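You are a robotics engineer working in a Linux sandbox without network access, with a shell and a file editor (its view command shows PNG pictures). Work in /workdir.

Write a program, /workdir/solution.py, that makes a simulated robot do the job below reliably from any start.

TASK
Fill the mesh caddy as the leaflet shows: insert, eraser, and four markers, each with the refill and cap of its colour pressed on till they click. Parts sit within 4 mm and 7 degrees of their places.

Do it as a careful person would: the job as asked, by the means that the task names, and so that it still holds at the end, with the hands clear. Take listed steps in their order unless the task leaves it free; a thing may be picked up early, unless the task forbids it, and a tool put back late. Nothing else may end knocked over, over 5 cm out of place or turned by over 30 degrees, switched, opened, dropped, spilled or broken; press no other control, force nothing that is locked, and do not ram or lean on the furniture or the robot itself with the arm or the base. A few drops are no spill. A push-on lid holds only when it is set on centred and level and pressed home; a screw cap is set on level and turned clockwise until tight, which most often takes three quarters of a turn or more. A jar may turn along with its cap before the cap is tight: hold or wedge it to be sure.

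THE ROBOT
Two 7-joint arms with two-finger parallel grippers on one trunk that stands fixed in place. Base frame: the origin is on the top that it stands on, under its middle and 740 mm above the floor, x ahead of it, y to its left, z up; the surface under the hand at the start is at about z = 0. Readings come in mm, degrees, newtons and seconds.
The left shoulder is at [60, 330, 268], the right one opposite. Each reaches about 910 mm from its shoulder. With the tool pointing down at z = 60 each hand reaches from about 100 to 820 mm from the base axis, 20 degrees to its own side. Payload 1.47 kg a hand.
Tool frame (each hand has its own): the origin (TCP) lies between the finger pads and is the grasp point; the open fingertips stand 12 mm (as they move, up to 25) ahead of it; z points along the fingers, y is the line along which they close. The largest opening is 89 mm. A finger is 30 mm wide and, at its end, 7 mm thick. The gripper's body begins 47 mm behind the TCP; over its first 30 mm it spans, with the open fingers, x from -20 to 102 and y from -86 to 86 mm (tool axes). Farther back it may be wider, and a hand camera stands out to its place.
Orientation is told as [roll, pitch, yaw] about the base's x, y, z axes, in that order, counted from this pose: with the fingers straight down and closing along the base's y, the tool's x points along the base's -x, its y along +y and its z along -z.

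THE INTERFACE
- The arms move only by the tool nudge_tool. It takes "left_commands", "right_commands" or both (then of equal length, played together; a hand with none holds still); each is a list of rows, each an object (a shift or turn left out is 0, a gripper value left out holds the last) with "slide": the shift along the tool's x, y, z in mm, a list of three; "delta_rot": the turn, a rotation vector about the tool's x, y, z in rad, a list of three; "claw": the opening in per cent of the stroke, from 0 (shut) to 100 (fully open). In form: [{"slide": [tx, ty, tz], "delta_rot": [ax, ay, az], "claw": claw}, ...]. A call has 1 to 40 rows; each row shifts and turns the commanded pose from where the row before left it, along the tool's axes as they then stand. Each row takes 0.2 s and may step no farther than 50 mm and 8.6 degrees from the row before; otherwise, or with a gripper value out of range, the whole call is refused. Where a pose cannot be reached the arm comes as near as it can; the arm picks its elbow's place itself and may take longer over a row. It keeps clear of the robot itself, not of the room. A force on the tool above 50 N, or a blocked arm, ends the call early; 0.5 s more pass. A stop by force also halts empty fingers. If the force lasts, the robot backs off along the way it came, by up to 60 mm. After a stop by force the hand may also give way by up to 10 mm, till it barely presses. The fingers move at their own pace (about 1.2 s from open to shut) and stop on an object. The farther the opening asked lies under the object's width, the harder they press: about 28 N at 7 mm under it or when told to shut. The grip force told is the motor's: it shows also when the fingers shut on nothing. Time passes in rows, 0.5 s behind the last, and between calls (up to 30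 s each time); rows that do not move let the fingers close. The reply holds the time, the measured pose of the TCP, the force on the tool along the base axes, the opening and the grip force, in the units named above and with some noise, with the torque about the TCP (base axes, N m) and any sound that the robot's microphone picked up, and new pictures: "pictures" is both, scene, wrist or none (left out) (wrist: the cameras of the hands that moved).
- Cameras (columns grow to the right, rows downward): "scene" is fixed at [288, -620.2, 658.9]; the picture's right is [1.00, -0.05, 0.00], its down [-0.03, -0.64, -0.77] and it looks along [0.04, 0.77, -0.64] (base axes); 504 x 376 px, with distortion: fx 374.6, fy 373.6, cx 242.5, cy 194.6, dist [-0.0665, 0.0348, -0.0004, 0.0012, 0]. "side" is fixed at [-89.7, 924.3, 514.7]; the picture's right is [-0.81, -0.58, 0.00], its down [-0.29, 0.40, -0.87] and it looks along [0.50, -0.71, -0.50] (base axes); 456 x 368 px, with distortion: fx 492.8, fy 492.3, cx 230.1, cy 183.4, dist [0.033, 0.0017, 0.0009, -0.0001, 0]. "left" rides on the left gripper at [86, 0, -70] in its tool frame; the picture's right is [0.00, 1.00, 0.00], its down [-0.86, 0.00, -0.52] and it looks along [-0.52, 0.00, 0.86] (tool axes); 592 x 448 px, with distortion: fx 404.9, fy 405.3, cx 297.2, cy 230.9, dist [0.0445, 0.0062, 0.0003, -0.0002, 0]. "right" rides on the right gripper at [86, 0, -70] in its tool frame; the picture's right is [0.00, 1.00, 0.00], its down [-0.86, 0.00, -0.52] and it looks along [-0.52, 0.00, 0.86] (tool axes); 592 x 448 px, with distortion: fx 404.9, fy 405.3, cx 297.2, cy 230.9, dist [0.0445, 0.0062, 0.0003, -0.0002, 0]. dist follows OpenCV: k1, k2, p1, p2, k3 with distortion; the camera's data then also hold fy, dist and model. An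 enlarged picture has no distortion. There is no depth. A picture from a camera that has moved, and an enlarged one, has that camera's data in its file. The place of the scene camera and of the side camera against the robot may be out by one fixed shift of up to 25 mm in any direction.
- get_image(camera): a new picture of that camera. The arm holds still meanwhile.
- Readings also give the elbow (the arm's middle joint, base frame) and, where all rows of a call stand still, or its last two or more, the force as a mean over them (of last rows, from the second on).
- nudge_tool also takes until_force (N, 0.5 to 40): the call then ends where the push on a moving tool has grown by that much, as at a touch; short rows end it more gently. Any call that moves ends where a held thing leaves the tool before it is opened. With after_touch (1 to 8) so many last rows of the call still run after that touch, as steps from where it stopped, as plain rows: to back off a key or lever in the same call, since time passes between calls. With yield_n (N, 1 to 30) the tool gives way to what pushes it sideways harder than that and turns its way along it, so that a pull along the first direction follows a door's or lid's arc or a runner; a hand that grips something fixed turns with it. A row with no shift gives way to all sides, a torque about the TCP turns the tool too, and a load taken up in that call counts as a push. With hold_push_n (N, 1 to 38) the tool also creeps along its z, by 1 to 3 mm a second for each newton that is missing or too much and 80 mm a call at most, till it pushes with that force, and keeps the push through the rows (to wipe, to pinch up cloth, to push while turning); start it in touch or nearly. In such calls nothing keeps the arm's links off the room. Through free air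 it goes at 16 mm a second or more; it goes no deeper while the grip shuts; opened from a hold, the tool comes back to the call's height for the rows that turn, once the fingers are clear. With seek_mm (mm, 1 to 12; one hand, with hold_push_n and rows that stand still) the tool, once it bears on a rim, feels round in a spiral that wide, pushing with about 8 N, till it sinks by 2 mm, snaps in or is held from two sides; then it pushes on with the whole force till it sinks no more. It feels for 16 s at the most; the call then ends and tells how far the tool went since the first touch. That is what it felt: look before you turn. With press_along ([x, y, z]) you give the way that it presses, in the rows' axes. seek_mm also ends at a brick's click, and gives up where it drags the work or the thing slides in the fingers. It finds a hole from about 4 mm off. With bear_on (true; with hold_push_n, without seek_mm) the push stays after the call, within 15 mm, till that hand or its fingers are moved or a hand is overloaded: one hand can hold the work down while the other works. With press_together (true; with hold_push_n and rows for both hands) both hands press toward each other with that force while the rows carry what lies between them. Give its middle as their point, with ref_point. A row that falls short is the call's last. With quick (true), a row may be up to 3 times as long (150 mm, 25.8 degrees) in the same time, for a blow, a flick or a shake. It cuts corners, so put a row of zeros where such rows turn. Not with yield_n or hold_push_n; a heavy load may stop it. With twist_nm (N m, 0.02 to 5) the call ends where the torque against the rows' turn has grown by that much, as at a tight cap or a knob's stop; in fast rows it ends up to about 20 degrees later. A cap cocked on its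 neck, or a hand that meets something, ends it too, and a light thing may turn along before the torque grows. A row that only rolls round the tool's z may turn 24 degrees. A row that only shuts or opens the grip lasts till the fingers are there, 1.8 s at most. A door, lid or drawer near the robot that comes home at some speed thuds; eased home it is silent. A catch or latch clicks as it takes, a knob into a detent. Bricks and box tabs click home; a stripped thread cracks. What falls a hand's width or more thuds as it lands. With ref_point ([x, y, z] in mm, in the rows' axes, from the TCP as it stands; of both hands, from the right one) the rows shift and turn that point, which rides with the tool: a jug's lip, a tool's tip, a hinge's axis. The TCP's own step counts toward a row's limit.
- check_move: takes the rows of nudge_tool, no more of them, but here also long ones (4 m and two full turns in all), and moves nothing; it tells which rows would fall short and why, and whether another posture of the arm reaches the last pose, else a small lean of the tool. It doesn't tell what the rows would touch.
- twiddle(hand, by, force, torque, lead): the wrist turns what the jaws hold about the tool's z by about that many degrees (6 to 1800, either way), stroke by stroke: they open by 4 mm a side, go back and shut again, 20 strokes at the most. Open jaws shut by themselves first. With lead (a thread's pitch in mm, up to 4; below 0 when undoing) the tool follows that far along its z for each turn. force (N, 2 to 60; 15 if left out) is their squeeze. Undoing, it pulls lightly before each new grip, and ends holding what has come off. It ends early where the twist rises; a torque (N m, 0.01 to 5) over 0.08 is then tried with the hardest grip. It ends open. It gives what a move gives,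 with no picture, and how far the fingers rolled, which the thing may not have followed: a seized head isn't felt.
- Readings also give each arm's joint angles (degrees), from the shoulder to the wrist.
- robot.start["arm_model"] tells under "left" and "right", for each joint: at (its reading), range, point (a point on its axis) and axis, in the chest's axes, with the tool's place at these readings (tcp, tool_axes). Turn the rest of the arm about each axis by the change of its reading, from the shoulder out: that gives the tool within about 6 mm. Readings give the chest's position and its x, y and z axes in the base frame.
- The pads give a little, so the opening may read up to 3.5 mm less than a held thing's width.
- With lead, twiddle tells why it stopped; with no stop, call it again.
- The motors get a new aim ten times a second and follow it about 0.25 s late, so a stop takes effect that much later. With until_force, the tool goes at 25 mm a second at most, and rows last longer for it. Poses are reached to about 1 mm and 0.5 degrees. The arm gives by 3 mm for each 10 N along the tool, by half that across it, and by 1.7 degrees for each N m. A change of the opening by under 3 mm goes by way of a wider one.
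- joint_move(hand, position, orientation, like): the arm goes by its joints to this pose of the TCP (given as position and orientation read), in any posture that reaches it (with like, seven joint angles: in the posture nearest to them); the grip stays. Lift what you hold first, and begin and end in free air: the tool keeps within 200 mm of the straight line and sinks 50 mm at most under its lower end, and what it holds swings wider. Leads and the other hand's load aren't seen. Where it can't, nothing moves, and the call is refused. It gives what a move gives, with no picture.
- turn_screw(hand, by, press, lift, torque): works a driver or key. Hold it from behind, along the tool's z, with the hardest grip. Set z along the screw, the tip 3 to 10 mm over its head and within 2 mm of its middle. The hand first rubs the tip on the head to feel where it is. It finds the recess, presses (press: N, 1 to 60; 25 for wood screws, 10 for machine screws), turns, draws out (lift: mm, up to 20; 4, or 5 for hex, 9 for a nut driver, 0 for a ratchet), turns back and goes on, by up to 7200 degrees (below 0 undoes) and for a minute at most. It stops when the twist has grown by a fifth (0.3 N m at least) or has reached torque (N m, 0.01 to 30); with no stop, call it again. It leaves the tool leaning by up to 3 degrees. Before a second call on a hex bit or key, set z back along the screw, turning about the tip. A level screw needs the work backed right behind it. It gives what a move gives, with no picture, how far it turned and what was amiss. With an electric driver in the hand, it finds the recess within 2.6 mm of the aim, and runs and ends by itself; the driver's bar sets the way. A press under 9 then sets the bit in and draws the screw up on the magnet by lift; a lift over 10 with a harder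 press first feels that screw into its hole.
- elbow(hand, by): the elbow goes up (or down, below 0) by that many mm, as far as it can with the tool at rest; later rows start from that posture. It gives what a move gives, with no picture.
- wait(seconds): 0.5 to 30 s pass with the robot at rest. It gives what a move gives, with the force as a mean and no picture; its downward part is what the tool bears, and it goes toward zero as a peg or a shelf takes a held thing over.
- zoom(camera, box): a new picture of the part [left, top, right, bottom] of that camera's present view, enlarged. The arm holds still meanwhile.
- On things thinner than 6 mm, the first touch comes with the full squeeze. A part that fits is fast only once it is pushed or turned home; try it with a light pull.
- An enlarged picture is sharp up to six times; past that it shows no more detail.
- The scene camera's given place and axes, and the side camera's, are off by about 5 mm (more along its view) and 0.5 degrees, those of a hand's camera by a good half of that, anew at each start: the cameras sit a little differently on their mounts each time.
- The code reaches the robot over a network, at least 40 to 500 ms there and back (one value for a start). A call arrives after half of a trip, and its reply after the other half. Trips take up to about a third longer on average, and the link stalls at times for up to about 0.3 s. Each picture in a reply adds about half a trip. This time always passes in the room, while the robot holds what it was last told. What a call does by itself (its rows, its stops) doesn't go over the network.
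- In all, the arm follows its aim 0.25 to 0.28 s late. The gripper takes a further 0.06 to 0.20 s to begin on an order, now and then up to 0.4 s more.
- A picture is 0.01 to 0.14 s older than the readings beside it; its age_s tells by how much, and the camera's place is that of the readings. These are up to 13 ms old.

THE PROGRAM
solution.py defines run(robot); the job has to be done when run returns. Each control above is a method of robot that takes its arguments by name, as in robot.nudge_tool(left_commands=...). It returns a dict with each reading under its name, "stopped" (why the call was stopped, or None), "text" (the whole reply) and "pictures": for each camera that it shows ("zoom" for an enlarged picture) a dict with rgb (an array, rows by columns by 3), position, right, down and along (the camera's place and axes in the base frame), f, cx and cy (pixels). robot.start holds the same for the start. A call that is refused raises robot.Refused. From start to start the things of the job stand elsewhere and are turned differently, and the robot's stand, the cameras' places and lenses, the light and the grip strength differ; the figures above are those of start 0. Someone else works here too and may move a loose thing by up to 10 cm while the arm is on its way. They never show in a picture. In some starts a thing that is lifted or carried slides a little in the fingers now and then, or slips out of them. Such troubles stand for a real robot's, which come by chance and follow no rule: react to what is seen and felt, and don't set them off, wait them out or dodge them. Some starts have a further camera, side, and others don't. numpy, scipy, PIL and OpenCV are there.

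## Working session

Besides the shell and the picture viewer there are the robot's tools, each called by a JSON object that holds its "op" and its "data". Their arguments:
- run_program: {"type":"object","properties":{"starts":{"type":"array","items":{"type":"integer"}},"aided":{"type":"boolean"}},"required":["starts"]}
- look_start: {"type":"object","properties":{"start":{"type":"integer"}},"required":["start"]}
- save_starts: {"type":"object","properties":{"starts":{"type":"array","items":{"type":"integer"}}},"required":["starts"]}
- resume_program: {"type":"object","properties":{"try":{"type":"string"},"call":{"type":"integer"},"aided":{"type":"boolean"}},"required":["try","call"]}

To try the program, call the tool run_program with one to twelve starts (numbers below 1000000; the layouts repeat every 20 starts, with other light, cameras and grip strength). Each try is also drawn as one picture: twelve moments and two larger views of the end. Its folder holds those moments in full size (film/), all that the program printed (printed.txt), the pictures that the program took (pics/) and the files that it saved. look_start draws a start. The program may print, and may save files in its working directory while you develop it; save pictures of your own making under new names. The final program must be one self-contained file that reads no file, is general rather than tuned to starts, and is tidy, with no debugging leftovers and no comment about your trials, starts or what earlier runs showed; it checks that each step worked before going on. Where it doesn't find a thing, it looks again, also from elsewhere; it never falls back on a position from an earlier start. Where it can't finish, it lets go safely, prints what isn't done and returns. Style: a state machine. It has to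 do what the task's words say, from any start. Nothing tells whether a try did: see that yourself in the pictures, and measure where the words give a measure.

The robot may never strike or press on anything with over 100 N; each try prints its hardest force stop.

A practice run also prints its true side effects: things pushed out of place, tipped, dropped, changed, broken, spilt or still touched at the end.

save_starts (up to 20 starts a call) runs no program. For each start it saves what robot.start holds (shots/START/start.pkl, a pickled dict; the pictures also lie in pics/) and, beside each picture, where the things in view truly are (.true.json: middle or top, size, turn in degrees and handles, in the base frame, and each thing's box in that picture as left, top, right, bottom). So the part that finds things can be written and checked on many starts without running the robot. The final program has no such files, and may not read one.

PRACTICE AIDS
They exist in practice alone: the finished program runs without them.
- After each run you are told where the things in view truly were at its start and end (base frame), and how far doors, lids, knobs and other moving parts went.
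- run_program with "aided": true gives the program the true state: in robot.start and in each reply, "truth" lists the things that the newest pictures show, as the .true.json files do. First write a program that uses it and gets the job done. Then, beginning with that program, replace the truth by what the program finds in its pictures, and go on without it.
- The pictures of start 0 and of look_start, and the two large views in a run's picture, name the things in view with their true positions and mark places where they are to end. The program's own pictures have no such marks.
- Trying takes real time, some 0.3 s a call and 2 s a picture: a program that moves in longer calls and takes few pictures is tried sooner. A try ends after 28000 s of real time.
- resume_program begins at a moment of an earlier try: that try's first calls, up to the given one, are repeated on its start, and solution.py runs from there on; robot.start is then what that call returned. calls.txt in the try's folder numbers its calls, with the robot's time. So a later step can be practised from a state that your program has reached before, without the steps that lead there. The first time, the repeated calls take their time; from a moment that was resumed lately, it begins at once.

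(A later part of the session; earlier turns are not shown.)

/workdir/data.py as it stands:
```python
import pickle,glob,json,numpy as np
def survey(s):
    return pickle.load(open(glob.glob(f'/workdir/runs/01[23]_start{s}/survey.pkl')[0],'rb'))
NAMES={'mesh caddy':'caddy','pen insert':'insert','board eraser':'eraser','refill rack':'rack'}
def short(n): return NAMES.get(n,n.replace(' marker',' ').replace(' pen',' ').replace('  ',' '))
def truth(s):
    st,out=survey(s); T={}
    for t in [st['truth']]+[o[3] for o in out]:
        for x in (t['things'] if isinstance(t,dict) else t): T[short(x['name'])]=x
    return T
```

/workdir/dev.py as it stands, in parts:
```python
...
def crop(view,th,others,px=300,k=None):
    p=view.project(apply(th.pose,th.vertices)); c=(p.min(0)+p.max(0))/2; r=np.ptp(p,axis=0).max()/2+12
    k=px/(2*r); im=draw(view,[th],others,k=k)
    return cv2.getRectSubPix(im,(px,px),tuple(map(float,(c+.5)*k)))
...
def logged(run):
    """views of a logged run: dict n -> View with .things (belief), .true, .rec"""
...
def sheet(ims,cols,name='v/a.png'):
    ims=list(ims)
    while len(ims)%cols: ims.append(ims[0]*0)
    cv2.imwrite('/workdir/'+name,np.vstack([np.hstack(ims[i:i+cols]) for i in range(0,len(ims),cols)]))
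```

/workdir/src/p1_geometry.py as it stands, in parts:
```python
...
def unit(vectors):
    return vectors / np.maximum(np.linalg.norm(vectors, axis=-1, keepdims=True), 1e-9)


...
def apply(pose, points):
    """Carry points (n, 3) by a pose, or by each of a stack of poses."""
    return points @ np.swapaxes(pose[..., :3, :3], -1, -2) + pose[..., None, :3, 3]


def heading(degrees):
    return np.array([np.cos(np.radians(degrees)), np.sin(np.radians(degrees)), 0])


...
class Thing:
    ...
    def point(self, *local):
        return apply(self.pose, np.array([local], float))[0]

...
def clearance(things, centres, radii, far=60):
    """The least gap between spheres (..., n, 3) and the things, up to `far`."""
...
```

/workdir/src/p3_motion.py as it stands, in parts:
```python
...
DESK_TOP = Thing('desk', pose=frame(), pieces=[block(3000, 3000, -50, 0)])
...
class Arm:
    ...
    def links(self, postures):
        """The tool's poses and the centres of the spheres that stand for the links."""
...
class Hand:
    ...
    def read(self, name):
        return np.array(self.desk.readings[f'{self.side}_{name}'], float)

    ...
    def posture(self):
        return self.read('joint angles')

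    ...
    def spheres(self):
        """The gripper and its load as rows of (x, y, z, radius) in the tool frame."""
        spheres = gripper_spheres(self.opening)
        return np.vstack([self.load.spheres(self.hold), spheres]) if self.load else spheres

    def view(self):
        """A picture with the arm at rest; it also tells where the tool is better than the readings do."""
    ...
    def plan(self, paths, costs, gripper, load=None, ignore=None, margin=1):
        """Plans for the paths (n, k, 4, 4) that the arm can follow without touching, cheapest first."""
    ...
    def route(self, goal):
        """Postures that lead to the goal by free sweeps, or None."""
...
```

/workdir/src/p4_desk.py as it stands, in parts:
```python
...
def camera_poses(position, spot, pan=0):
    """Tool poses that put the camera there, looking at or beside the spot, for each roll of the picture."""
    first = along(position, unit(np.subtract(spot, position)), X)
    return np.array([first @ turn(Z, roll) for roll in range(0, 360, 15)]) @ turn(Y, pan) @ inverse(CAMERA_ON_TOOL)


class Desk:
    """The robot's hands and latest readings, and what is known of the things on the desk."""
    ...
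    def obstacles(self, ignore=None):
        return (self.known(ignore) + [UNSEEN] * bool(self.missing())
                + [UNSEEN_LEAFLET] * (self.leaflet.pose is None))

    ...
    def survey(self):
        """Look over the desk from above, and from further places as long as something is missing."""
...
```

```bash
cd /workdir && cut -c1-200 runs/015_start0/log.txt | grep -v "settle\|choose\|inspect" | head -130
```

```text
#1 t=0.9 r=1 survey 
    search 6 unknown []
#21 t=31.4 r=33 calibrate insert right w=88.7 F=[0.3,-0.6,-0.5]
    mount right [1.85,0.58,4.84,-0.15,0.23,0.32] ERR[-0.3,-0.6,-0.0] yaw -0.1 tilt 0
#39 t=73.5 r=64 measure insert right w=88.7 F=[0.0,-0.2,-0.3]
    v15 refine caddy [0.98,1.0] [377.6,79.2,22.7] ERR[-0.4,0.2,0.7] yaw 0.5 tilt 0
#48 t=89.3 r=78 approach insert right w=88.7 F=[0.3,0.0,-1.8]
    v17 refine insert [1.0,1.0] [273.5,-200.5,26.0] ERR[-0.5,-0.5,-0.0] yaw -0.2 tilt 0
#56 t=104.5 r=90 grip insert right w=56.2 F=[-0.2,0.4,-0.7]
#63 t=116.1 r=98 lift insert right w=45.9 F=[0.1,0.3,0.4] lean=-15
#65 t=120.1 r=103 carry insert right w=45.9 F=[0.3,0.3,-0.2]
    v18 hold 1.00 change [-0.1,-0.1,0.1] before ERR[-0.9,0.0,-0.1] yaw -0.5 tilt 0 after ERR[-0.9,0.0,0.0] yaw -0.5 tilt 0
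    v19 hold 0.99 change [0.0,-0.0,0.0] before ERR[-0.6,-0.2,0.3] yaw -0.4 tilt 0 after ERR[-0.6,-0.2,0.3] yaw -0.4 tilt 0
#73 t=132.7 r=121 align insert right w=45.9 F=[-0.6,0.6,-0.8] lean=-15
    v20 hold 0.99 change [0.0,-0.0,0.0] before ERR[-1.2,0.1,0.1] yaw -0.5 tilt 0 after ERR[-1.1,0.1,0.1] yaw -0.5 tilt 0
#82 t=142.9 r=133 lower insert right w=45.9 F=[0.1,0.6,-0.8] over=45.7 misses=0
#84 t=150.9 r=143 release insert right w=45.9 F=[0.2,0.6,0.1] over=3.4 misses=0
    v21 refine insert [1.0,1.0] [356.5,104.0,30.0] ERR[-0.5,0.0,-0.0] yaw 0.6 tilt 0
#89 t=158.7 r=150 calibrate green barrel left w=88.8 F=[-0.4,0.2,0.2]
    #103 joint_move t=184.2 stopped=stopped (left hand): the force on the tool passed its limit at 62 N (the readings are from after the stop); th heard=None
  TROUBLE the left arm was stopped on its way
#103 t=184.2 r=170 recover green barrel left w=88.8 F=[-2.0,0.1,-0.1]
#104 t=186.1 r=174 calibrate green barrel left w=31.1 F=[-0.3,-0.1,2.2]
    mount left [3.11,2.42,4.32,-0.04,-0.03,0.04] ERR[0.7,-0.6,-0.0] yaw -0.0 tilt 0
#125 t=226.9 r=211 approach green barrel left w=88.5 F=[0.1,-1.2,-0.2]
    v33 refine green barrel [0.83,1.0] [267.3,377.3,10.5] ERR[1.3,-0.7,0.5] tilt 90.0/90
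#135 t=250.2 r=226 grip green barrel left w=30.7 F=[0.1,0.7,0.5]
#140 t=259.2 r=232 lift green barrel left w=20.3 F=[-0.3,-0.5,-0.1] lean=-40
#142 t=263.6 r=237 carry green barrel left w=20.3 F=[-0.6,0.4,-0.2]
    v34 hold 0.80 change [0.0,0.4,-0.3] before ERR[0.7,-0.7,0.0] tilt 0.2/0 after ERR[0.4,-0.3,-0.2] tilt 0.3/0
    v34 refine insert [0.0,0.0] [354.7,105.4,30.0] ERR[0.7,-0.6,-0.0] yaw -0.0 tilt 0
    v35 hold 0.84 change [-0.1,0.2,-0.2] before ERR[0.7,0.2,0.1] tilt 0.2/0 after ERR[0.5,0.4,0.1] tilt 0.3/0
    v35 refine insert [1.0,0.6] [354.7,105.3,30.0] ERR[0.7,-0.7,-0.0] yaw 0.0 tilt 0
#150 t=277.8 r=254 align green barrel left w=20.3 F=[0.5,0.8,0.6] lean=-39
    v36 hold 0.87 change [-0.1,0.1,-0.1] before ERR[0.3,0.5,0.2] tilt 0.3/0 after ERR[0.2,0.6,0.2] tilt 0.4/0
    v36 refine insert [1.0,0.77] [354.7,105.2,30.0] ERR[0.7,-0.8,-0.0] yaw 0.1 tilt 0
#158 t=287.2 r=265 lower green barrel left w=20.3 F=[0.0,0.1,0.0] over=58.8 misses=0
#160 t=296.7 r=274 release green barrel left w=20.3 F=[-0.1,0.3,0.2] over=0.8 misses=0
    v37 refine green barrel [0.94,0.62] [396.1,140.9,51.3] ERR[0.1,0.9,-0.7] tilt 0.2/0
#166 t=305.5 r=284 approach blue barrel right w=56.3 F=[0.2,-1.0,0.2]
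    v39 refine blue barrel [0.82,1.0] [290.2,236.3,10.5] ERR[-0.8,0.3,0.5] tilt 90.0/90
#177 t=329.0 r=298 grip blue barrel right w=30.3 F=[0.9,-0.2,-0.3]
#183 t=338.9 r=305 lift blue barrel right w=20.3 F=[1.0,0.5,0.3] lean=-60
#185 t=342.9 r=309 carry blue barrel right w=20.3 F=[-0.9,0.7,0.2]
    REFUSED joint_move it found no way there; nothing moved
    v40 hold 0.81 change [-2.3,1.4,1.6] before ERR[-0.9,-0.2,-0.4] tilt 0.3/0 after ERR[-0.8,1.3,0.3] tilt 1.8/0
    v40 refine insert [0.0,0.0] [354.7,105.2,30.0] ERR[0.7,-0.8,-0.0] yaw 0.1 tilt 0
    v41 hold 0.82 change [0.0,0.0,-0.1] before ERR[-0.6,1.1,0.5] tilt 0.2/2 after ERR[-0.6,1.2,0.5] tilt 0.3/2
    v41 refine insert [0.0,0.0] [354.7,105.2,30.0] ERR[0.7,-0.8,-0.0] yaw 0.1 tilt 0
#193 t=359.5 r=331 align blue barrel right w=20.3 F=[-0.3,-0.1,-0.2] lean=-62
    v42 hold 0.87 change [0.0,-0.0,-0.0] before ERR[-0.4,1.3,1.1] tilt 0.2/2 after ERR[-0.4,1.3,1.1] tilt 0.3/2
    v42 refine insert [1.0,0.35] [352.7,105.1,30.0] ERR[-1.3,-0.9,-0.0] yaw -0.3 tilt 0
#198 t=364.8 r=338 lower blue barrel right w=20.3 F=[-0.6,0.4,0.1] over=57.7 misses=0
    #200 nudge_tool t=374.4 stopped=stopped in row 19 (right hand): the force on the tool changed by as much as was asked; the commanded pose now  heard=None
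#200 t=374.4 r=350 release blue barrel right w=20.3 F=[0.4,0.3,0.2] over=0.9 misses=0
    v43 refine blue barrel [0.94,0.54] [366.8,118.1,51.7] ERR[-0.2,0.1,-0.3] tilt 0.7/0
#206 t=383.3 r=358 approach red barrel left w=30.4 F=[0.1,0.2,0.0]
    v45 refine red barrel [0.81,1.0] [304.7,458.3,10.5] ERR[0.7,-0.7,0.5] tilt 90.0/90
#214 t=400.8 r=372 grip red barrel left w=30.4 F=[0.4,-0.4,0.1]
#222 t=413.1 r=380 lift red barrel left w=20.4 F=[-0.5,-0.6,-0.1] lean=-40
#224 t=417.1 r=385 carry red barrel left w=20.4 F=[0.0,-0.4,0.4]
    v46 hold 0.94 change [-0.8,0.8,-0.7] before ERR[0.7,-0.4,0.5] tilt 0.1/0 after ERR[1.2,1.0,0.6] tilt 0.8/0
    v46 refine insert [0.57,0.06] [352.7,105.1,30.0] ERR[-1.3,-0.9,-0.0] yaw -0.3 tilt 0
    v47 hold 0.89 change [0.0,-0.0,-0.0] before ERR[0.5,1.1,-0.0] tilt 0.3/1 after ERR[0.5,1.1,-0.0] tilt 0.3/1
    v47 refine insert [0.93,0.33] [354.5,105.0,30.0] ERR[0.5,-1.0,-0.0] yaw -0.5 tilt 0
#232 t=432.3 r=404 align red barrel left w=20.4 F=[0.0,0.5,0.4] lean=-39
    v48 hold 0.83 change [0.0,0.0,-0.0] before ERR[1.1,1.3,-0.0] tilt 0.3/1 after ERR[1.2,1.3,-0.0] tilt 0.2/1
    v48 refine insert [1.0,0.62] [354.3,105.1,30.0] ERR[0.3,-0.9,-0.0] yaw -0.4 tilt 0
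#238 t=438.9 r=411 lower red barrel left w=20.4 F=[0.4,0.1,0.1] over=58.2 misses=0
    #240 nudge_tool t=449.0 stopped=stopped in row 20 (left hand): the force on the tool changed by as much as was asked; the commanded pose now l heard=None
#240 t=449.0 r=424 release red barrel left w=20.4 F=[1.1,-0.2,0.8] over=-0.1 misses=0
    v49 refine red barrel [0.96,0.62] [340.5,93.5,51.1] ERR[1.5,1.5,-0.9] tilt 0.4/0
#246 t=458.0 r=431 approach black barrel left w=30.2 F=[-0.3,0.7,0.9]
    v51 refine black barrel [0.84,1.0] [360.5,314.5,10.5] ERR[1.5,-0.5,0.5] tilt 90.0/90
#253 t=471.2 r=440 grip black barrel left w=30.2 F=[-0.8,0.0,0.7]
#261 t=483.9 r=449 lift black barrel left w=20.4 F=[0.1,0.6,0.2] lean=-50
#263 t=488.0 r=453 carry black barrel left w=20.4 F=[0.0,0.3,-0.4]
    v52 hold 0.89 change [-3.1,3.0,2.4] before ERR[0.8,-0.1,0.3] tilt 0.2/0 after ERR[1.7,2.6,-0.0] tilt 2.6/0
    v52 refine insert [0.0,0.0] [354.3,105.1,30.0] ERR[0.3,0.1,-0.0] yaw -0.4 tilt 0
    v53 hold 0.87 change [0.0,0.0,-0.1] before ERR[1.9,2.6,0.1] tilt 0.3/2 after ERR[1.9,2.6,0.1] tilt 0.2/2
    v53 refine insert [0.75,0.21] [354.4,105.3,30.0] ERR[0.4,0.3,-0.0] yaw -0.2 tilt 0
#271 t=501.9 r=471 align black barrel left w=20.4 F=[0.7,-0.5,-0.7] lean=-52
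    v54 hold 0.85 change [0.0,0.0,-0.1] before ERR[1.2,2.5,-0.2] tilt 0.2/2 after ERR[1.2,2.6,-0.2] tilt 0.1/2
    v54 refine insert [0.99,0.38] [354.0,105.1,30.0] ERR[0.0,0.1,-0.0] yaw -0.3 tilt 0
#276 t=507.3 r=477 lower black barrel left w=20.4 F=[-0.3,-0.3,0.0] over=58.7 misses=0
    #278 nudge_tool t=517.0 stopped=stopped in row 19 (left hand): the force on the tool changed by as much as was asked; the commanded pose now l heard=None
#278 t=517.0 r=488 release black barrel left w=20.4 F=[1.1,0.7,-1.0] over=3.9 misses=0
    v55 refine black barrel [0.94,0.57] [314.1,71.0,51.2] ERR[1.1,-0.0,-0.8] tilt 0.5/0
#284 t=526.0 r=498 approach green refill right w=30.4 F=[-0.5,0.5,0.1]
    v57 refine green refill [0.82,0.6] [447.2,-102.6,51.0] ERR[-0.8,-0.6,0.0] tilt 0.5/0
#293 t=545.2 r=512 grip green refill right w=26.4 F=[0.5,2.0,-1.3]
#302 t=559.0 r=522 lift green refill right w=16.6 F=[0.6,0.6,-0.2] lean=-0
#304 t=563.1 r=527 carry green refill right w=16.6 F=[0.6,0.5,-0.7]
    v58 hold 0.55 change [-0.2,-0.2,-0.0] before ERR[-0.1,0.2,-0.3] tilt 0.1/1 after ERR[-0.2,0.0,-0.1] tilt 0.1/1
    v58 refine green barrel [0.89,0.73] [393.7,140.0,51.5] ERR[-1.3,0.0,-0.5] tilt 2.0/0
    v59 hold 0.56 change [-15.1,11.3,25.5] before ERR[-0.5,0.7,0.7] tilt 1.6/1 after ERR[2.7,3.6,-6.2] tilt 24.3/1
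    v59 refine green barrel [0.94,0.31] [393.6,139.5,51.5] ERR[-1.4,-0.5,-0.5] tilt 1.6/0
    TEXT proached as far as the arm can: row 6 (row 6: the arm is stretched; short by 4.0 mm and 3.0 degrees) right joints allow a turn about the tool's z of: [170.0, -190.0] chest position: [0.1, 0.1
  TROUBLE the right hand was held up
#312 t=575.3 r=541 recover green refill right w=16.6 F=[0.1,-0.2,-0.6]
    TEXT roached as far as the arm can: row 1 (row 1: the arm is stretched; short by 13.0 mm and 1.0 degrees) right joints allow a turn about the tool's z of: [170.0, -190.0] chest position: [0.1, 0.1
  TROUBLE the right hand was held up
#313 t=576.3 r=542 recover green refill right w=16.6 F=[-0.6,0.3,0.6]
    TEXT roached as far as the arm can: row 1 (row 1: the arm is stretched; short by 12.0 mm and 1.0 degrees) right joints allow a turn about the tool's z of: [170.0, -190.0] chest position: [0.1, 0.1
  TROUBLE the right hand was held up
#314 t=577.3 r=543 recover green refill right w=16.6 F=[-0.1,-0.1,-0.5]
    TEXT roached as far as the arm can: row 1 (row 1: the arm is stretched; short by 12.0 mm and 1.0 degrees) right joints allow a turn about the tool's z of: [170.0, -190.0] chest position: [0.1, 0.1
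  TROUBLE the right hand was held up
#315 t=578.3 r=544 recover green refill right w=16.6 F=[0.5,0.5,-0.2]
    TEXT roached as far as the arm can: row 1 (row 1: the arm is stretched; short by 19.0 mm and 2.0 degrees) right joints allow a turn about the tool's z of: [170.0, -190.0] chest position: [0.1, 0.1
  TROUBLE the right hand was held up
#316 t=579.4 r=545 recover green refill right w=16.6 F=[-0.3,0.0,-0.2]
    TEXT roached as far as the arm can: row 1 (row 1: the arm is stretched; short by 18.0 mm and 2.0 degrees) right joints allow a turn about the tool's z of: [170.0, -190.0] chest position: [0.1, 0.1
  TROUBLE the right hand was held up
#317 t=580.4 r=546 recover green refill right w=16.6 F=[-0.1,0.8,-1.5]
    TEXT roached as far as the arm can: row 1 (row 1: the arm is stretched; short by 17.0 mm and 1.0 degrees) right joints allow a turn about the tool's z of: [170.0, -190.0] chest position: [0.1, 0.1
  TROUBLE the right hand was held up
#318 t=581.4 r=547 recover green refill right w=16.6 F=[-0.3,0.5,0.8]
    TEXT roached as far as the arm can: row 1 (row 1: the arm is stretched; short by 17.0 mm and 1.0 degrees) right joints allow a turn about the tool's z of: [170.0, -190.0] chest position: [0.1, 0.1
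  TROUBLE the right hand was held up
#319 t=582.5 r=548 recover green refill right w=16.6 F=[-0.1,0.6,0.4]
    TEXT roached as far as the arm can: row 1 (row 1: the arm is stretched; short by 18.0 mm and 1.0 degrees) right joints allow a turn about the tool's z of: [170.0, -190.0] chest position: [0.1, 0.1
  TROUBLE the right hand was held up
#320 t=583.6 r=549 give_up green refill right w=16.6 F=[-0.2,0.0,0.1]
```

View /workdir/runs/015_start0/film.png

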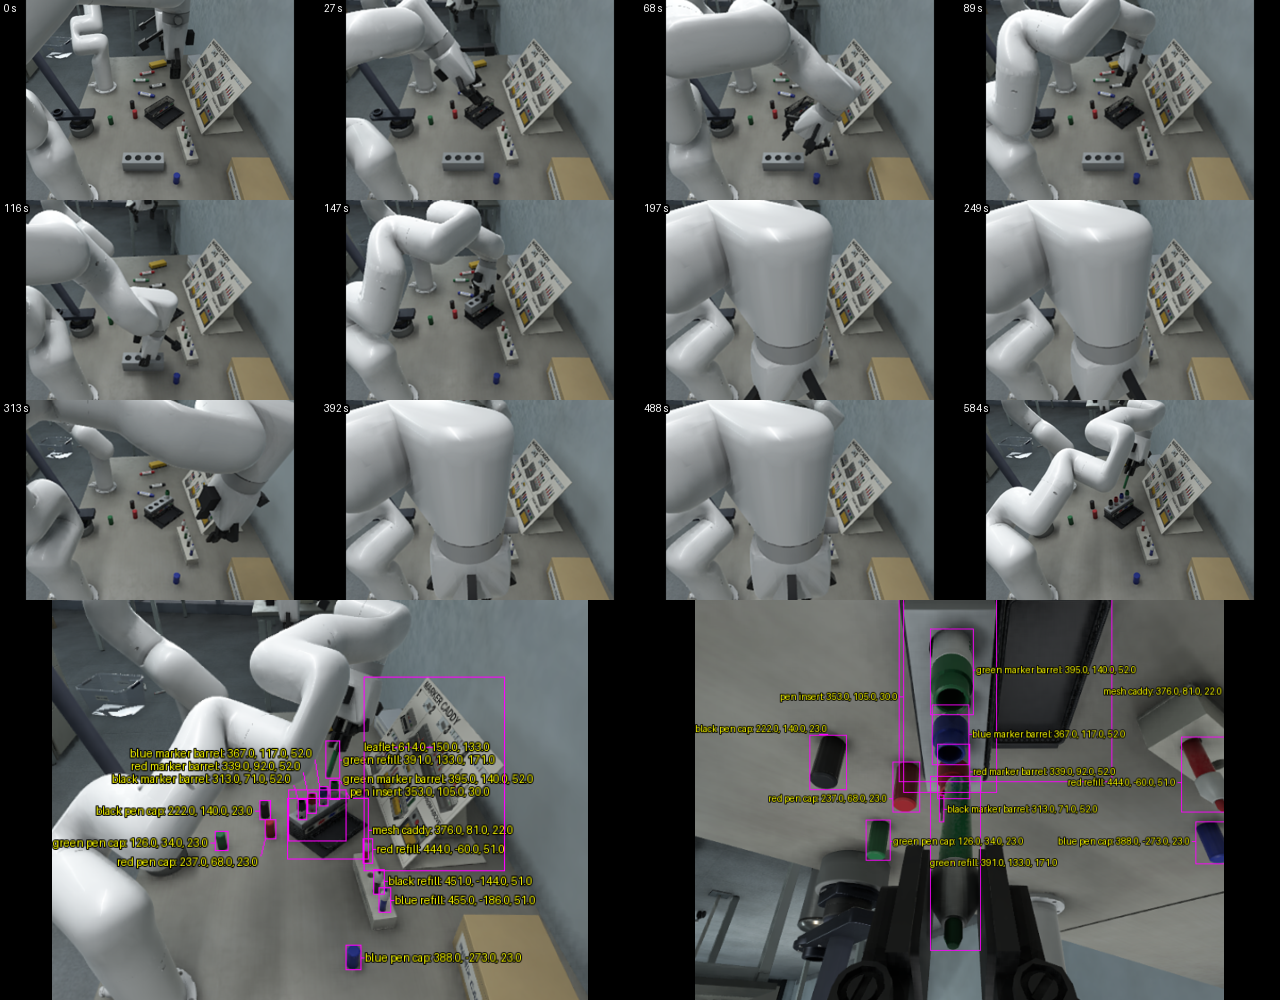

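```bash
cd /workdir && sed -n 88,106p runs/015_start0/calls.txt | cut -c1-330; ls runs/015_start0 runs/015_start0/film; grep -c . runs/015_start3/log.txt; grep "REFUSED\|TROUBLE\|misses=[1-9]" runs/015_start3/log.txt | cut -c1-200; tail -2 runs/015_start3/log.txt
```

```text
88 156.6 s zoom
89 158.7 s nudge_tool
90 162.7 s joint_move
91 164.9 s joint_move
92 166.2 s wait
93 166.5 s zoom
94 170.2 s joint_move
95 171.4 s wait
96 171.7 s zoom
97 175.1 s joint_move
98 176.4 s wait
99 176.7 s zoom
100 179.3 s joint_move
101 180.6 s wait
102 180.9 s zoom
103 184.2 s joint_move
104 186.1 s nudge_tool
105 189.1 s nudge_tool
106 191.4 s joint_move
runs/015_start0:
calls.txt
film
film.png
log.txt
pics
printed.txt
solution.py
views.pkl

runs/015_start0/film:
00_0s.png
01_27s.png
02_68s.png
03_89s.png
04_116s.png
05_147s.png
06_197s.png
07_249s.png
08_313s.png
09_392s.png
10_488s.png
11_584s.png
296
#652 t=1017.1 r=943 choose eraser left w=60.2 F=[0.0,0.1,-0.5]
#652 t=1017.1 r=943 finish eraser left w=60.2 F=[0.0,0.1,-0.5]
```

```bash
cd /workdir && cat > /tmp/x.py <<'E'

def run(robot):
    import pickle
    st=robot.start
    print({k:st[k] for k in ('left_joint angles','left_position','left_orientation','left_ft_force','right_joint angles','right_position')}, st['stopped'])
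E
cat /tmp/x.py > solution.py
```

```text
(no output)
```

{"op": "resume_program", "data": {"try": "015_start0", "call": 101}}

```text
start 0: the program ran to its end; ended at 181 s after 0 calls; force stops 0; side effects: none; picture: runs/016_start0/film.png
truly, at the start (base frame, mm): mesh caddy middle [378.0, 79.0, 22.0], turned 40.0 degrees; pen insert middle [274.0, -200.0, 26.0], turned 177.0 degrees; board eraser middle [378.0, 556.0, 16.0], turned 22.0 degrees; black marker barrel middle [359.0, 315.0, 10.0], turned 102.0 degrees; red marker barrel middle [304.0, 459.0, 10.0], turned 106.0 degrees; blue marker barrel middle [294.0, 234.0, 10.0], turned 67.0 degrees; green marker barrel middle [266.0, 378.0, 10.0], turned 87.0 degrees; black refill middle [451.0, -144.0, 51.0], turned -85.0 degrees; black pen cap middle [222.0, 140.0, 23.0], turned 90.0 degrees; red refill middle [444.0, -60.0, 51.0], turned -85.0 degrees; red pen cap middle [237.0, 68.0, 23.0], turned -52.0 degrees; blue refill middle [455.0, -186.0, 51.0], turned -85.0 degrees; blue pen cap middle [388.0, -273.0, 23.0], turned -37.0 degrees; green refill middle [448.0, -102.0, 51.0], turned -85.0 degrees; green pen cap middle [126.0, 34.0, 23.0], turned -62.0 degrees; leaflet middle [614.0, 150.0, 133.0], turned -87.0 degrees
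truly, at the end (base frame, mm): mesh caddy middle [378.0, 79.0, 22.0], turned 40.0 degrees; pen insert middle [357.0, 104.0, 30.0], turned -140.0 degrees; board eraser middle [378.0, 556.0, 16.0], turned 22.0 degrees; black marker barrel middle [359.0, 315.0, 10.0], turned 102.0 degrees; red marker barrel middle [304.0, 459.0, 10.0], turned 106.0 degrees; blue marker barrel middle [294.0, 234.0, 10.0], turned 67.0 degrees; green marker barrel middle [266.0, 378.0, 10.0], turned 87.0 degrees; black refill middle [451.0, -144.0, 51.0], turned -85.0 degrees; black pen cap middle [222.0, 140.0, 23.0], turned 90.0 degrees; red refill middle [444.0, -60.0, 51.0], turned -85.0 degrees; red pen cap middle [237.0, 68.0, 23.0], turned -52.0 degrees; blue refill middle [455.0, -186.0, 51.0], turned -85.0 degrees; blue pen cap middle [388.0, -273.0, 23.0], turned -37.0 degrees; green refill middle [448.0, -102.0, 51.0], turned -85.0 degrees; green pen cap middle [126.0, 34.0, 23.0], turned -62.0 degrees; leaflet middle [614.0, 150.0, 133.0], turned -87.0 degrees
{'left_joint angles': [-8.3, 13.8, -1.1, 121.8, 55.6, 85.3, -142.7], 'left_position': [473.1, 198.3, 184.9], 'left_orientation': [-5.6, 62.7, 70.2], 'left_ft_force': [0.3, 0.4, -0.3], 'right_joint angles': [-32.2, -38.2, 0.1, 131.7, 0.1, 86.5, 27.8], 'right_position': [299.5, -480.1, 340.0]} None
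```

{"op": "resume_program", "data": {"try": "015_start0", "call": 103}}

```text
start 0: the program ran to its end; ended at 184 s after 0 calls; force stops 1, the hardest at 62 N; side effects: marker insert is still touched; picture: runs/017_start0/film.png
truly, at the start (base frame, mm): mesh caddy middle [378.0, 79.0, 22.0], turned 40.0 degrees; pen insert middle [274.0, -200.0, 26.0], turned 177.0 degrees; board eraser middle [378.0, 556.0, 16.0], turned 22.0 degrees; black marker barrel middle [359.0, 315.0, 10.0], turned 102.0 degrees; red marker barrel middle [304.0, 459.0, 10.0], turned 106.0 degrees; blue marker barrel middle [294.0, 234.0, 10.0], turned 67.0 degrees; green marker barrel middle [266.0, 378.0, 10.0], turned 87.0 degrees; black refill middle [451.0, -144.0, 51.0], turned -85.0 degrees; black pen cap middle [222.0, 140.0, 23.0], turned 90.0 degrees; red refill middle [444.0, -60.0, 51.0], turned -85.0 degrees; red pen cap middle [237.0, 68.0, 23.0], turned -52.0 degrees; blue refill middle [455.0, -186.0, 51.0], turned -85.0 degrees; blue pen cap middle [388.0, -273.0, 23.0], turned -37.0 degrees; green refill middle [448.0, -102.0, 51.0], turned -85.0 degrees; green pen cap middle [126.0, 34.0, 23.0], turned -62.0 degrees; leaflet middle [614.0, 150.0, 133.0], turned -87.0 degrees
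truly, at the end (base frame, mm): mesh caddy middle [377.0, 81.0, 22.0], turned 41.0 degrees; pen insert middle [354.0, 106.0, 30.0], turned -139.0 degrees; board eraser middle [378.0, 556.0, 16.0], turned 22.0 degrees; black marker barrel middle [359.0, 315.0, 10.0], turned 102.0 degrees; red marker barrel middle [304.0, 459.0, 10.0], turned 106.0 degrees; blue marker barrel middle [291.0, 236.0, 10.0], turned 68.0 degrees; green marker barrel middle [266.0, 378.0, 10.0], turned 87.0 degrees; black refill middle [451.0, -144.0, 51.0], turned -85.0 degrees; black pen cap middle [222.0, 140.0, 23.0], turned 90.0 degrees; red refill middle [444.0, -60.0, 51.0], turned -85.0 degrees; red pen cap middle [237.0, 68.0, 23.0], turned -52.0 degrees; blue refill middle [455.0, -186.0, 51.0], turned -85.0 degrees; blue pen cap middle [388.0, -273.0, 23.0], turned -37.0 degrees; green refill middle [448.0, -102.0, 51.0], turned -85.0 degrees; green pen cap middle [126.0, 34.0, 23.0], turned -62.0 degrees; leaflet middle [614.0, 150.0, 133.0], turned -87.0 degrees
{'left_joint angles': [18.8, 15.7, 0.1, 135.4, 18.7, 76.3, -43.4], 'left_position': [266.3, 184.0, 56.0], 'left_orientation': [43.8, -25.7, 119.6], 'left_ft_force': [-1.2, 0.7, 0.1], 'right_joint angles': [-32.2, -38.2, 0.1, 131.7, 0.0, 86.5, 27.8], 'right_position': [299.7, -480.3, 339.7]} stopped (left hand): the force on the tool passed its limit at 62 N (the readings are from after the stop); the commanded pose is now the measured one
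```

```bash
cd /workdir && cat > /tmp/t8.py <<'E'
exec(open('/workdir/dev.py').read())
V=logged('015_start0'); st,_=survey(0)
class FR: pass
r=FR(); r.start=dict(st); r.start['left_joint angles']=[-8.3, 13.8, -1.1, 121.8, 55.6, 85.3, -142.7]; r.start['right_joint angles']=[-32.2, -38.2, 0.1, 131.7, 0.1, 86.5, 27.8]
d=Desk(r); h=d.hands[0]
for t in d.things: t.pose=V[25].things[t.name].pose
views=[V[n] for n in (22,23,24,25)]; spot=d.insert.point(0,0,52)
rays=[Z] + [Z + slope * heading(yaw) for slope in (.35,.7) for yaw in range(0, 360, 45)]
poses = np.vstack([camera_poses(spot + 185 * unit(ray), spot, 0) for ray in rays])
taken = np.array([view.tool for view in views]).reshape(-1, 1, 4, 4)
alike = (np.sum(taken[..., :3, :3] * poses[:, :3, :3], (-1, -2)) + 1) / 4
pl=h.plan(poses[:,None],25 * np.sum(alike ** 4, 0) + 10 * (1 + poses[:, 2, 2]),h.spheres(),margin=35)
p=pl[0]; print(p.posture.round(1),p.path[0][:3,3].round(),[q.round(1) for q in h.route(p.posture)])
Q=np.linspace(h.posture,p.posture,11); T,L=h.arm.links(Q); S=h.spheres()
for q,t in zip(Q,T): print(q.round(1),t[:3,3].round(),clearance(d.obstacles()+[DESK_TOP],apply(t,S[:,:3]),S[:,3]).round())
print(h.arm.limits)
E
python3 /tmp/t8.py
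```

```text
[ 71.   21.9   0.  119.1 -41.   84.1 113.7] [324.  42. 111.] [array([ 26.1,  25.3,  -0.4, 136.3,   8.1,  79.7, -16. ]), array([ 71. ,  21.9,   0. , 119.1, -41. ,  84.1, 113.7])]
[  -8.3   13.8   -1.1  121.8   55.6   85.3 -142.7] [473. 198. 185.] 60.0
[  -0.4   14.6   -1.   121.5   45.9   85.2 -117.1] [429. 167. 159.] 60.0
[  7.6  15.4  -0.9 121.3  36.3  85.1 -91.4] [387. 149. 137.] 35.0
[ 15.5  16.2  -0.8 121.   26.6  84.9 -65.8] [353. 143. 119.] 18.0
[ 23.4  17.1  -0.7 120.7  17.   84.8 -40.1] [329. 142. 105.] 19.0
[ 31.4  17.9  -0.6 120.4   7.3  84.7 -14.5] [315. 143.  95.] 31.0
[ 39.3  18.7  -0.4 120.2  -2.3  84.6  11.2] [310. 142.  90.] 20.0
[ 47.2  19.5  -0.3 119.9 -12.   84.4  36.8] [313. 133.  90.] 1.0
[ 55.2  20.3  -0.2 119.6 -21.6  84.3  62.5] [319. 114.  93.] -9.0
[ 6.310e+01  2.110e+01 -1.000e-01  1.194e+02 -3.130e+01  8.420e+01
  8.810e+01] [325.  84. 101.] -3.0
[ 71.   21.9   0.  119.1 -41.   84.1 113.7] [324.  42. 111.] 38.0
[[-175.  175.]
 [-116.  118.]
 [-175.  175.]
 [  -3.  181.]
 [-175.  175.]
 [ -95.  178.]
 [-175.  175.]]
```

```bash
cd /workdir && grep "hold\|refine\|press\|release\|heard=[a-z]" runs/015_start3/log.txt | cut -c1-170 | tail -112 | grep -v "change \[-\?0.[01],-\?0.[01],-\?0.[01]\]" | head -100
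```

```text
    v42 hold 0.94 change [-0.9,1.5,-2.0] before ERR[1.2,1.4,-0.3] tilt 0.2/2 after ERR[-0.3,-1.1,-0.2] tilt 1.9/2
    v42 refine insert [0.89,0.1] [321.9,-38.3,30.0] ERR[0.9,-0.3,-0.0] yaw 0.2 tilt 0
    v43 refine insert [0.94,0.44] [321.8,-38.3,30.0] ERR[0.8,-0.3,-0.0] yaw 0.2 tilt 0
    v44 refine insert [0.93,0.64] [322.0,-38.2,30.0] ERR[1.0,-0.2,-0.0] yaw -0.0 tilt 0
#221 t=370.7 r=364 release blue barrel left w=20.2 F=[-0.5,0.6,-0.3] over=0.1 misses=0
    v45 refine blue barrel [0.97,0.62] [321.4,-20.2,51.3] ERR[-0.6,-0.2,-0.7] tilt 0.5/0
    v47 refine green barrel [0.83,1.0] [221.6,212.0,10.5] ERR[-0.4,0.0,0.5] tilt 90.0/90
    v48 hold 0.89 change [-0.2,0.3,-0.4] before ERR[-0.7,0.6,0.6] tilt 0.3/0 after ERR[-0.5,-0.0,0.6] tilt 0.5/0
    v48 refine insert [0.71,0.15] [320.4,-38.5,30.0] ERR[-0.6,-0.5,-0.0] yaw -0.1 tilt 0
    v49 hold 0.85 change [-0.3,-0.1,-0.3] before ERR[0.2,-1.0,-0.6] tilt 0.4/1 after ERR[0.3,-1.3,-0.2] tilt 0.3/1
    v49 refine insert [0.62,0.49] [320.9,-38.3,30.0] ERR[-0.1,-0.3,-0.0] yaw -0.2 tilt 0
    v50 refine insert [0.82,0.33] [320.6,-38.1,30.0] ERR[-0.4,-0.1,-0.0] yaw -0.3 tilt 0
#258 t=436.0 r=432 release green barrel right w=20.6 F=[0.3,1.2,0.4] over=0.2 misses=0
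    v51 refine green barrel [0.9,0.61] [322.0,14.5,51.6] ERR[0.0,-0.5,-0.4] tilt 0.2/0
    v53 refine green refill [0.92,0.48] [351.4,-258.2,51.0] ERR[-0.6,-0.2,0.0] tilt 0.4/0
    v54 refine green barrel [0.85,0.67] [321.8,14.5,51.5] ERR[-0.2,-0.5,-0.5] tilt 0.5/0
    v55 refine green barrel [0.83,0.67] [322.0,14.2,51.5] ERR[0.0,-0.8,-0.5] tilt 1.2/0
    v56 hold 0.84 change [-0.2,-0.1,-0.0] before ERR[-0.2,-0.4,-0.4] tilt 1.2/1 after ERR[-0.2,-0.6,-0.2] tilt 1.3/1
    v56 refine green barrel [0.9,0.54] [321.9,13.7,51.5] ERR[-0.1,-1.3,-0.5] tilt 1.5/0
#295 t=494.5 r=489 press green refill right w=15.8 F=[0.2,0.2,2.0] over=0.8 misses=0
    #296 nudge_tool t=495.3 stopped=None heard=snap
#297 t=496.2 r=491 release green refill right w=15.8 F=[-0.5,0.5,0.0] over=-0.0 misses=0
    v57 refine green refill [0.92,0.32] [322.0,13.5,80.6] ERR[0.0,-0.5,0.6] tilt 1.6/0
    v59 refine blue refill [0.92,0.61] [344.9,-341.8,51.0] ERR[-0.1,0.2,-0.0] tilt 0.1/0
    v60 hold 0.91 change [0.0,0.1,-0.2] before ERR[-0.6,0.3,0.4] tilt 0.2/0 after ERR[-0.6,0.1,0.3] tilt 0.2/0
    v60 refine blue barrel [0.85,0.55] [321.2,-21.0,51.5] ERR[-0.8,-1.0,-0.5] tilt 0.7/0
    v61 hold 0.95 change [0.0,0.1,-0.2] before ERR[-0.9,-0.5,0.6] tilt 0.7/0 after ERR[-0.9,-0.7,0.5] tilt 0.9/0
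    v61 refine blue barrel [0.89,0.49] [321.1,-20.4,51.5] ERR[-0.9,-0.4,-0.5] tilt 1.4/0
    v62 refine blue barrel [0.92,0.3] [321.2,-21.0,51.5] ERR[-0.8,-1.0,-0.5] tilt 1.3/0
#337 t=556.8 r=548 press blue refill right w=16.1 F=[-0.4,-0.5,-0.8] over=1.3 misses=0
    #339 nudge_tool t=558.5 stopped=None heard=snap
#340 t=559.4 r=551 release blue refill right w=16.1 F=[-1.2,-0.3,-0.4] over=2.1 misses=0
    v63 refine blue refill [0.9,0.24] [322.2,-20.3,81.0] ERR[-0.8,0.7,1.0] tilt 1.3/0
    v65 refine red refill [0.88,0.61] [355.0,-216.0,51.0] ERR[0.0,0.0,-0.0] tilt 0.3/0
    v66 hold 0.87 change [-0.1,-0.0,-0.2] before ERR[-0.5,0.4,0.0] tilt 0.1/0 after ERR[-0.5,0.1,0.1] tilt 0.1/0
    v66 refine red barrel [0.87,0.6] [320.9,-57.3,51.5] ERR[-0.1,-1.3,-0.5] tilt 0.5/0
    v67 hold 0.92 change [-0.0,0.1,-0.2] before ERR[-0.4,-0.2,0.5] tilt 0.1/0 after ERR[-0.4,-0.5,0.5] tilt 0.4/0
    v67 refine red barrel [0.86,0.57] [321.0,-57.5,51.5] ERR[0.0,-1.5,-0.5] tilt 0.7/0
    v68 refine red barrel [0.94,0.38] [321.2,-57.8,51.5] ERR[0.2,-1.8,-0.5] tilt 0.7/0
    #378 nudge_tool t=618.1 stopped=None heard=snap
#378 t=618.1 r=609 press red refill right w=15.9 F=[-0.8,0.3,-0.3] over=0.6 misses=0
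#379 t=618.9 r=611 release red refill right w=15.9 F=[0.0,1.1,-0.8] over=0.8 misses=0
    v69 refine red refill [0.88,0.33] [321.6,-55.8,80.2] ERR[-0.4,0.2,0.2] tilt 0.5/0
    v71 refine black refill [0.89,0.6] [348.2,-299.9,51.0] ERR[0.2,0.1,-0.0] tilt 0.2/0
    v72 refine black barrel [0.96,0.55] [321.0,-92.8,51.5] ERR[-0.0,-0.8,-0.5] tilt 1.8/0
    v73 hold 0.90 change [-0.2,0.6,-1.1] before ERR[-0.6,0.3,-0.1] tilt 1.7/2 after ERR[-0.6,-0.9,-0.4] tilt 2.8/2
    v73 refine black barrel [1.0,0.51] [320.8,-93.1,51.5] ERR[-0.2,-1.1,-0.5] tilt 2.1/0
    v74 refine black barrel [1.0,0.34] [321.1,-93.2,51.5] ERR[0.1,-1.2,-0.5] tilt 2.1/0
#417 t=676.8 r=660 press black refill right w=16.0 F=[0.1,-0.8,1.4] over=0.7 misses=0
    #418 nudge_tool t=677.6 stopped=None heard=snap
#419 t=678.5 r=662 release black refill right w=16.0 F=[-0.5,0.1,-0.3] over=0.4 misses=0
    v75 refine black refill [1.0,0.27] [320.2,-93.0,81.3] ERR[-0.8,0.0,1.3] tilt 2.1/0
    v77 refine green cap [0.93,1.0] [248.4,-105.6,22.5] ERR[0.4,0.4,-0.5] tilt 0.0/0
    v78 hold 0.99 change [0.2,0.2,0.1] before ERR[0.1,-1.2,-0.3] tilt 1.4/2 after ERR[0.1,-0.9,-0.5] tilt 1.3/2
    v78 refine green barrel [0.95,0.42] [322.5,12.7,51.5] ERR[0.5,-1.3,-0.5] tilt 1.4/0
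    v79 refine green barrel [0.87,0.45] [322.3,12.8,51.5] ERR[0.3,-1.2,-0.5] tilt 1.6/0
    v80 refine green barrel [0.89,0.43] [322.2,12.8,51.5] ERR[0.2,-1.2,-0.5] tilt 1.6/0
#455 t=734.2 r=704 press green cap right w=22.2 F=[-1.1,1.9,0.6] over=1.0 misses=0
    #461 nudge_tool t=739.4 stopped=None heard=snap
#462 t=740.6 r=711 release green cap right w=22.2 F=[0.2,-0.3,0.1] over=-0.4 misses=0
    v81 refine green cap [0.95,0.8] [319.9,13.8,112.2] ERR[-0.1,0.8,0.2] tilt 1.0/0
    v83 refine blue cap [0.99,1.0] [221.1,-280.1,22.5] ERR[1.1,-0.1,-0.5] tilt 0.0/0
    v84 hold 0.99 change [0.1,0.2,-0.0] before ERR[0.9,0.2,-0.2] tilt 1.2/1 after ERR[0.9,0.1,-0.4] tilt 1.2/1
    v84 refine blue barrel [0.77,0.45] [323.3,-17.5,51.5] ERR[1.3,3.5,-0.5] tilt 1.8/0
    v85 refine blue barrel [0.78,0.44] [323.0,-17.6,51.5] ERR[1.0,3.4,-0.5] tilt 1.9/0
    v86 refine blue barrel [0.77,0.45] [322.9,-17.1,51.5] ERR[0.9,3.9,-0.5] tilt 2.3/0
#506 t=808.2 r=764 press blue cap left w=22.2 F=[0.0,0.4,1.6] over=1.3 misses=0
    #512 nudge_tool t=813.2 stopped=None heard=snap
#513 t=814.4 r=772 release blue cap left w=22.2 F=[0.4,-1.0,1.4] over=0.1 misses=0
    v87 refine blue cap [0.84,1.0] [322.1,-19.3,110.9] ERR[1.1,0.7,-1.1] tilt 1.3/0
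    v89 refine red cap [0.94,1.0] [184.5,4.3,22.5] ERR[1.5,0.3,-0.5] tilt 0.0/0
    v90 refine red barrel [0.85,0.37] [321.9,-55.6,51.5] ERR[0.9,0.4,-0.5] tilt 0.5/0
    v91 refine red barrel [0.84,0.32] [322.1,-55.4,51.5] ERR[1.1,0.6,-0.5] tilt 0.5/0
    v92 refine red barrel [0.84,0.32] [321.9,-55.3,51.5] ERR[0.9,0.7,-0.5] tilt 0.3/0
#547 t=866.5 r=819 press red cap left w=22.5 F=[-0.4,0.6,1.7] over=0.8 misses=0
    #553 nudge_tool t=871.6 stopped=None heard=snap
#554 t=872.8 r=827 release red cap left w=22.5 F=[0.6,-0.5,0.5] over=-0.1 misses=0
    v93 refine red cap [0.97,0.83] [321.6,-53.4,110.5] ERR[0.6,1.6,-1.5] tilt 0.5/0
    v95 refine black cap [0.93,1.0] [171.1,-386.8,22.5] ERR[0.1,0.2,-0.5] tilt 0.0/0
    v96 hold 0.86 change [-5.5,4.7,6.7] before ERR[-0.2,0.6,0.1] tilt 2.3/2 after ERR[-1.2,4.6,-2.6] tilt 9.0/2
    v96 refine black barrel [0.83,0.49] [320.5,-92.1,51.5] ERR[0.5,-0.1,-0.5] tilt 1.4/0
    v97 refine black barrel [0.86,0.4] [320.6,-92.0,51.5] ERR[0.6,-0.0,-0.5] tilt 1.1/0
    v98 refine black barrel [0.88,0.47] [320.8,-91.8,51.5] ERR[0.8,0.2,-0.5] tilt 1.0/0
#589 t=926.4 r=871 press black cap right w=23.1 F=[-1.6,-0.7,0.6] over=0.1 misses=0
    #596 nudge_tool t=932.3 stopped=None heard=snap
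#597 t=933.6 r=880 release black cap right w=23.1 F=[1.0,0.2,1.3] over=-1.4 misses=0
    v99 refine black cap [0.78,0.85] [319.0,-89.9,111.8] ERR[0.0,-0.9,-0.2] tilt 0.1/0
    v102 refine caddy [0.98,0.75] [353.3,-38.5,22.7] ERR[1.3,0.5,0.7] yaw -0.2 tilt 0
    v104 refine eraser [0.84,1.0] [469.4,171.1,16.0] ERR[1.4,1.1,-0.0] yaw 0.5 tilt 0
    v105 hold 0.86 change [-0.1,0.6,-0.3] before ERR[0.5,0.4,-0.5] yaw -0.5 tilt 22 after ERR[0.3,0.5,-1.1] yaw -0.6 tilt 22
    v106 hold 0.91 change [-0.1,0.4,-0.1] before ERR[0.9,0.9,-0.8] yaw -0.4 tilt 22 after ERR[0.8,1.0,-1.1] yaw -0.4 tilt 22
    v107 hold 0.86 change [-0.1,0.2,-0.0] before ERR[0.3,1.8,-0.5] yaw -0.4 tilt 22 after ERR[0.3,1.9,-0.7] yaw -0.4 tilt 22
#647 t=1010.1 r=937 release eraser left w=49.9 F=[-1.8,0.5,-0.3] over=10.3 misses=0
    v108 refine eraser [0.97,0.52] [381.6,-40.2,19.9] ERR[1.6,-0.2,-0.1] yaw 0.1 tilt 0
```

```bash
cd /workdir && cat > /tmp/t9.py <<'E'
exec(open('/workdir/dev.py').read())
ims=[]
for run,ns in (('015_start0',(34,40,46,52,58)),):
    V=logged(run)
    for n in ns:
        v=V[n]; ims.append(crop(v,v.load,list(v.things.values()),420))
V=logged('015_start3'); seen=set()
for n,v in V.items():
    if v.load and v.load.name not in seen and v.load.name in('black refill','red refill','black cap','blue cap'):
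        seen.add(v.load.name); ims.append(crop(v,v.load,list(v.things.values()),420))
sheet(ims,3)
E
python3 /tmp/t9.py
```

```text
(no output)
```

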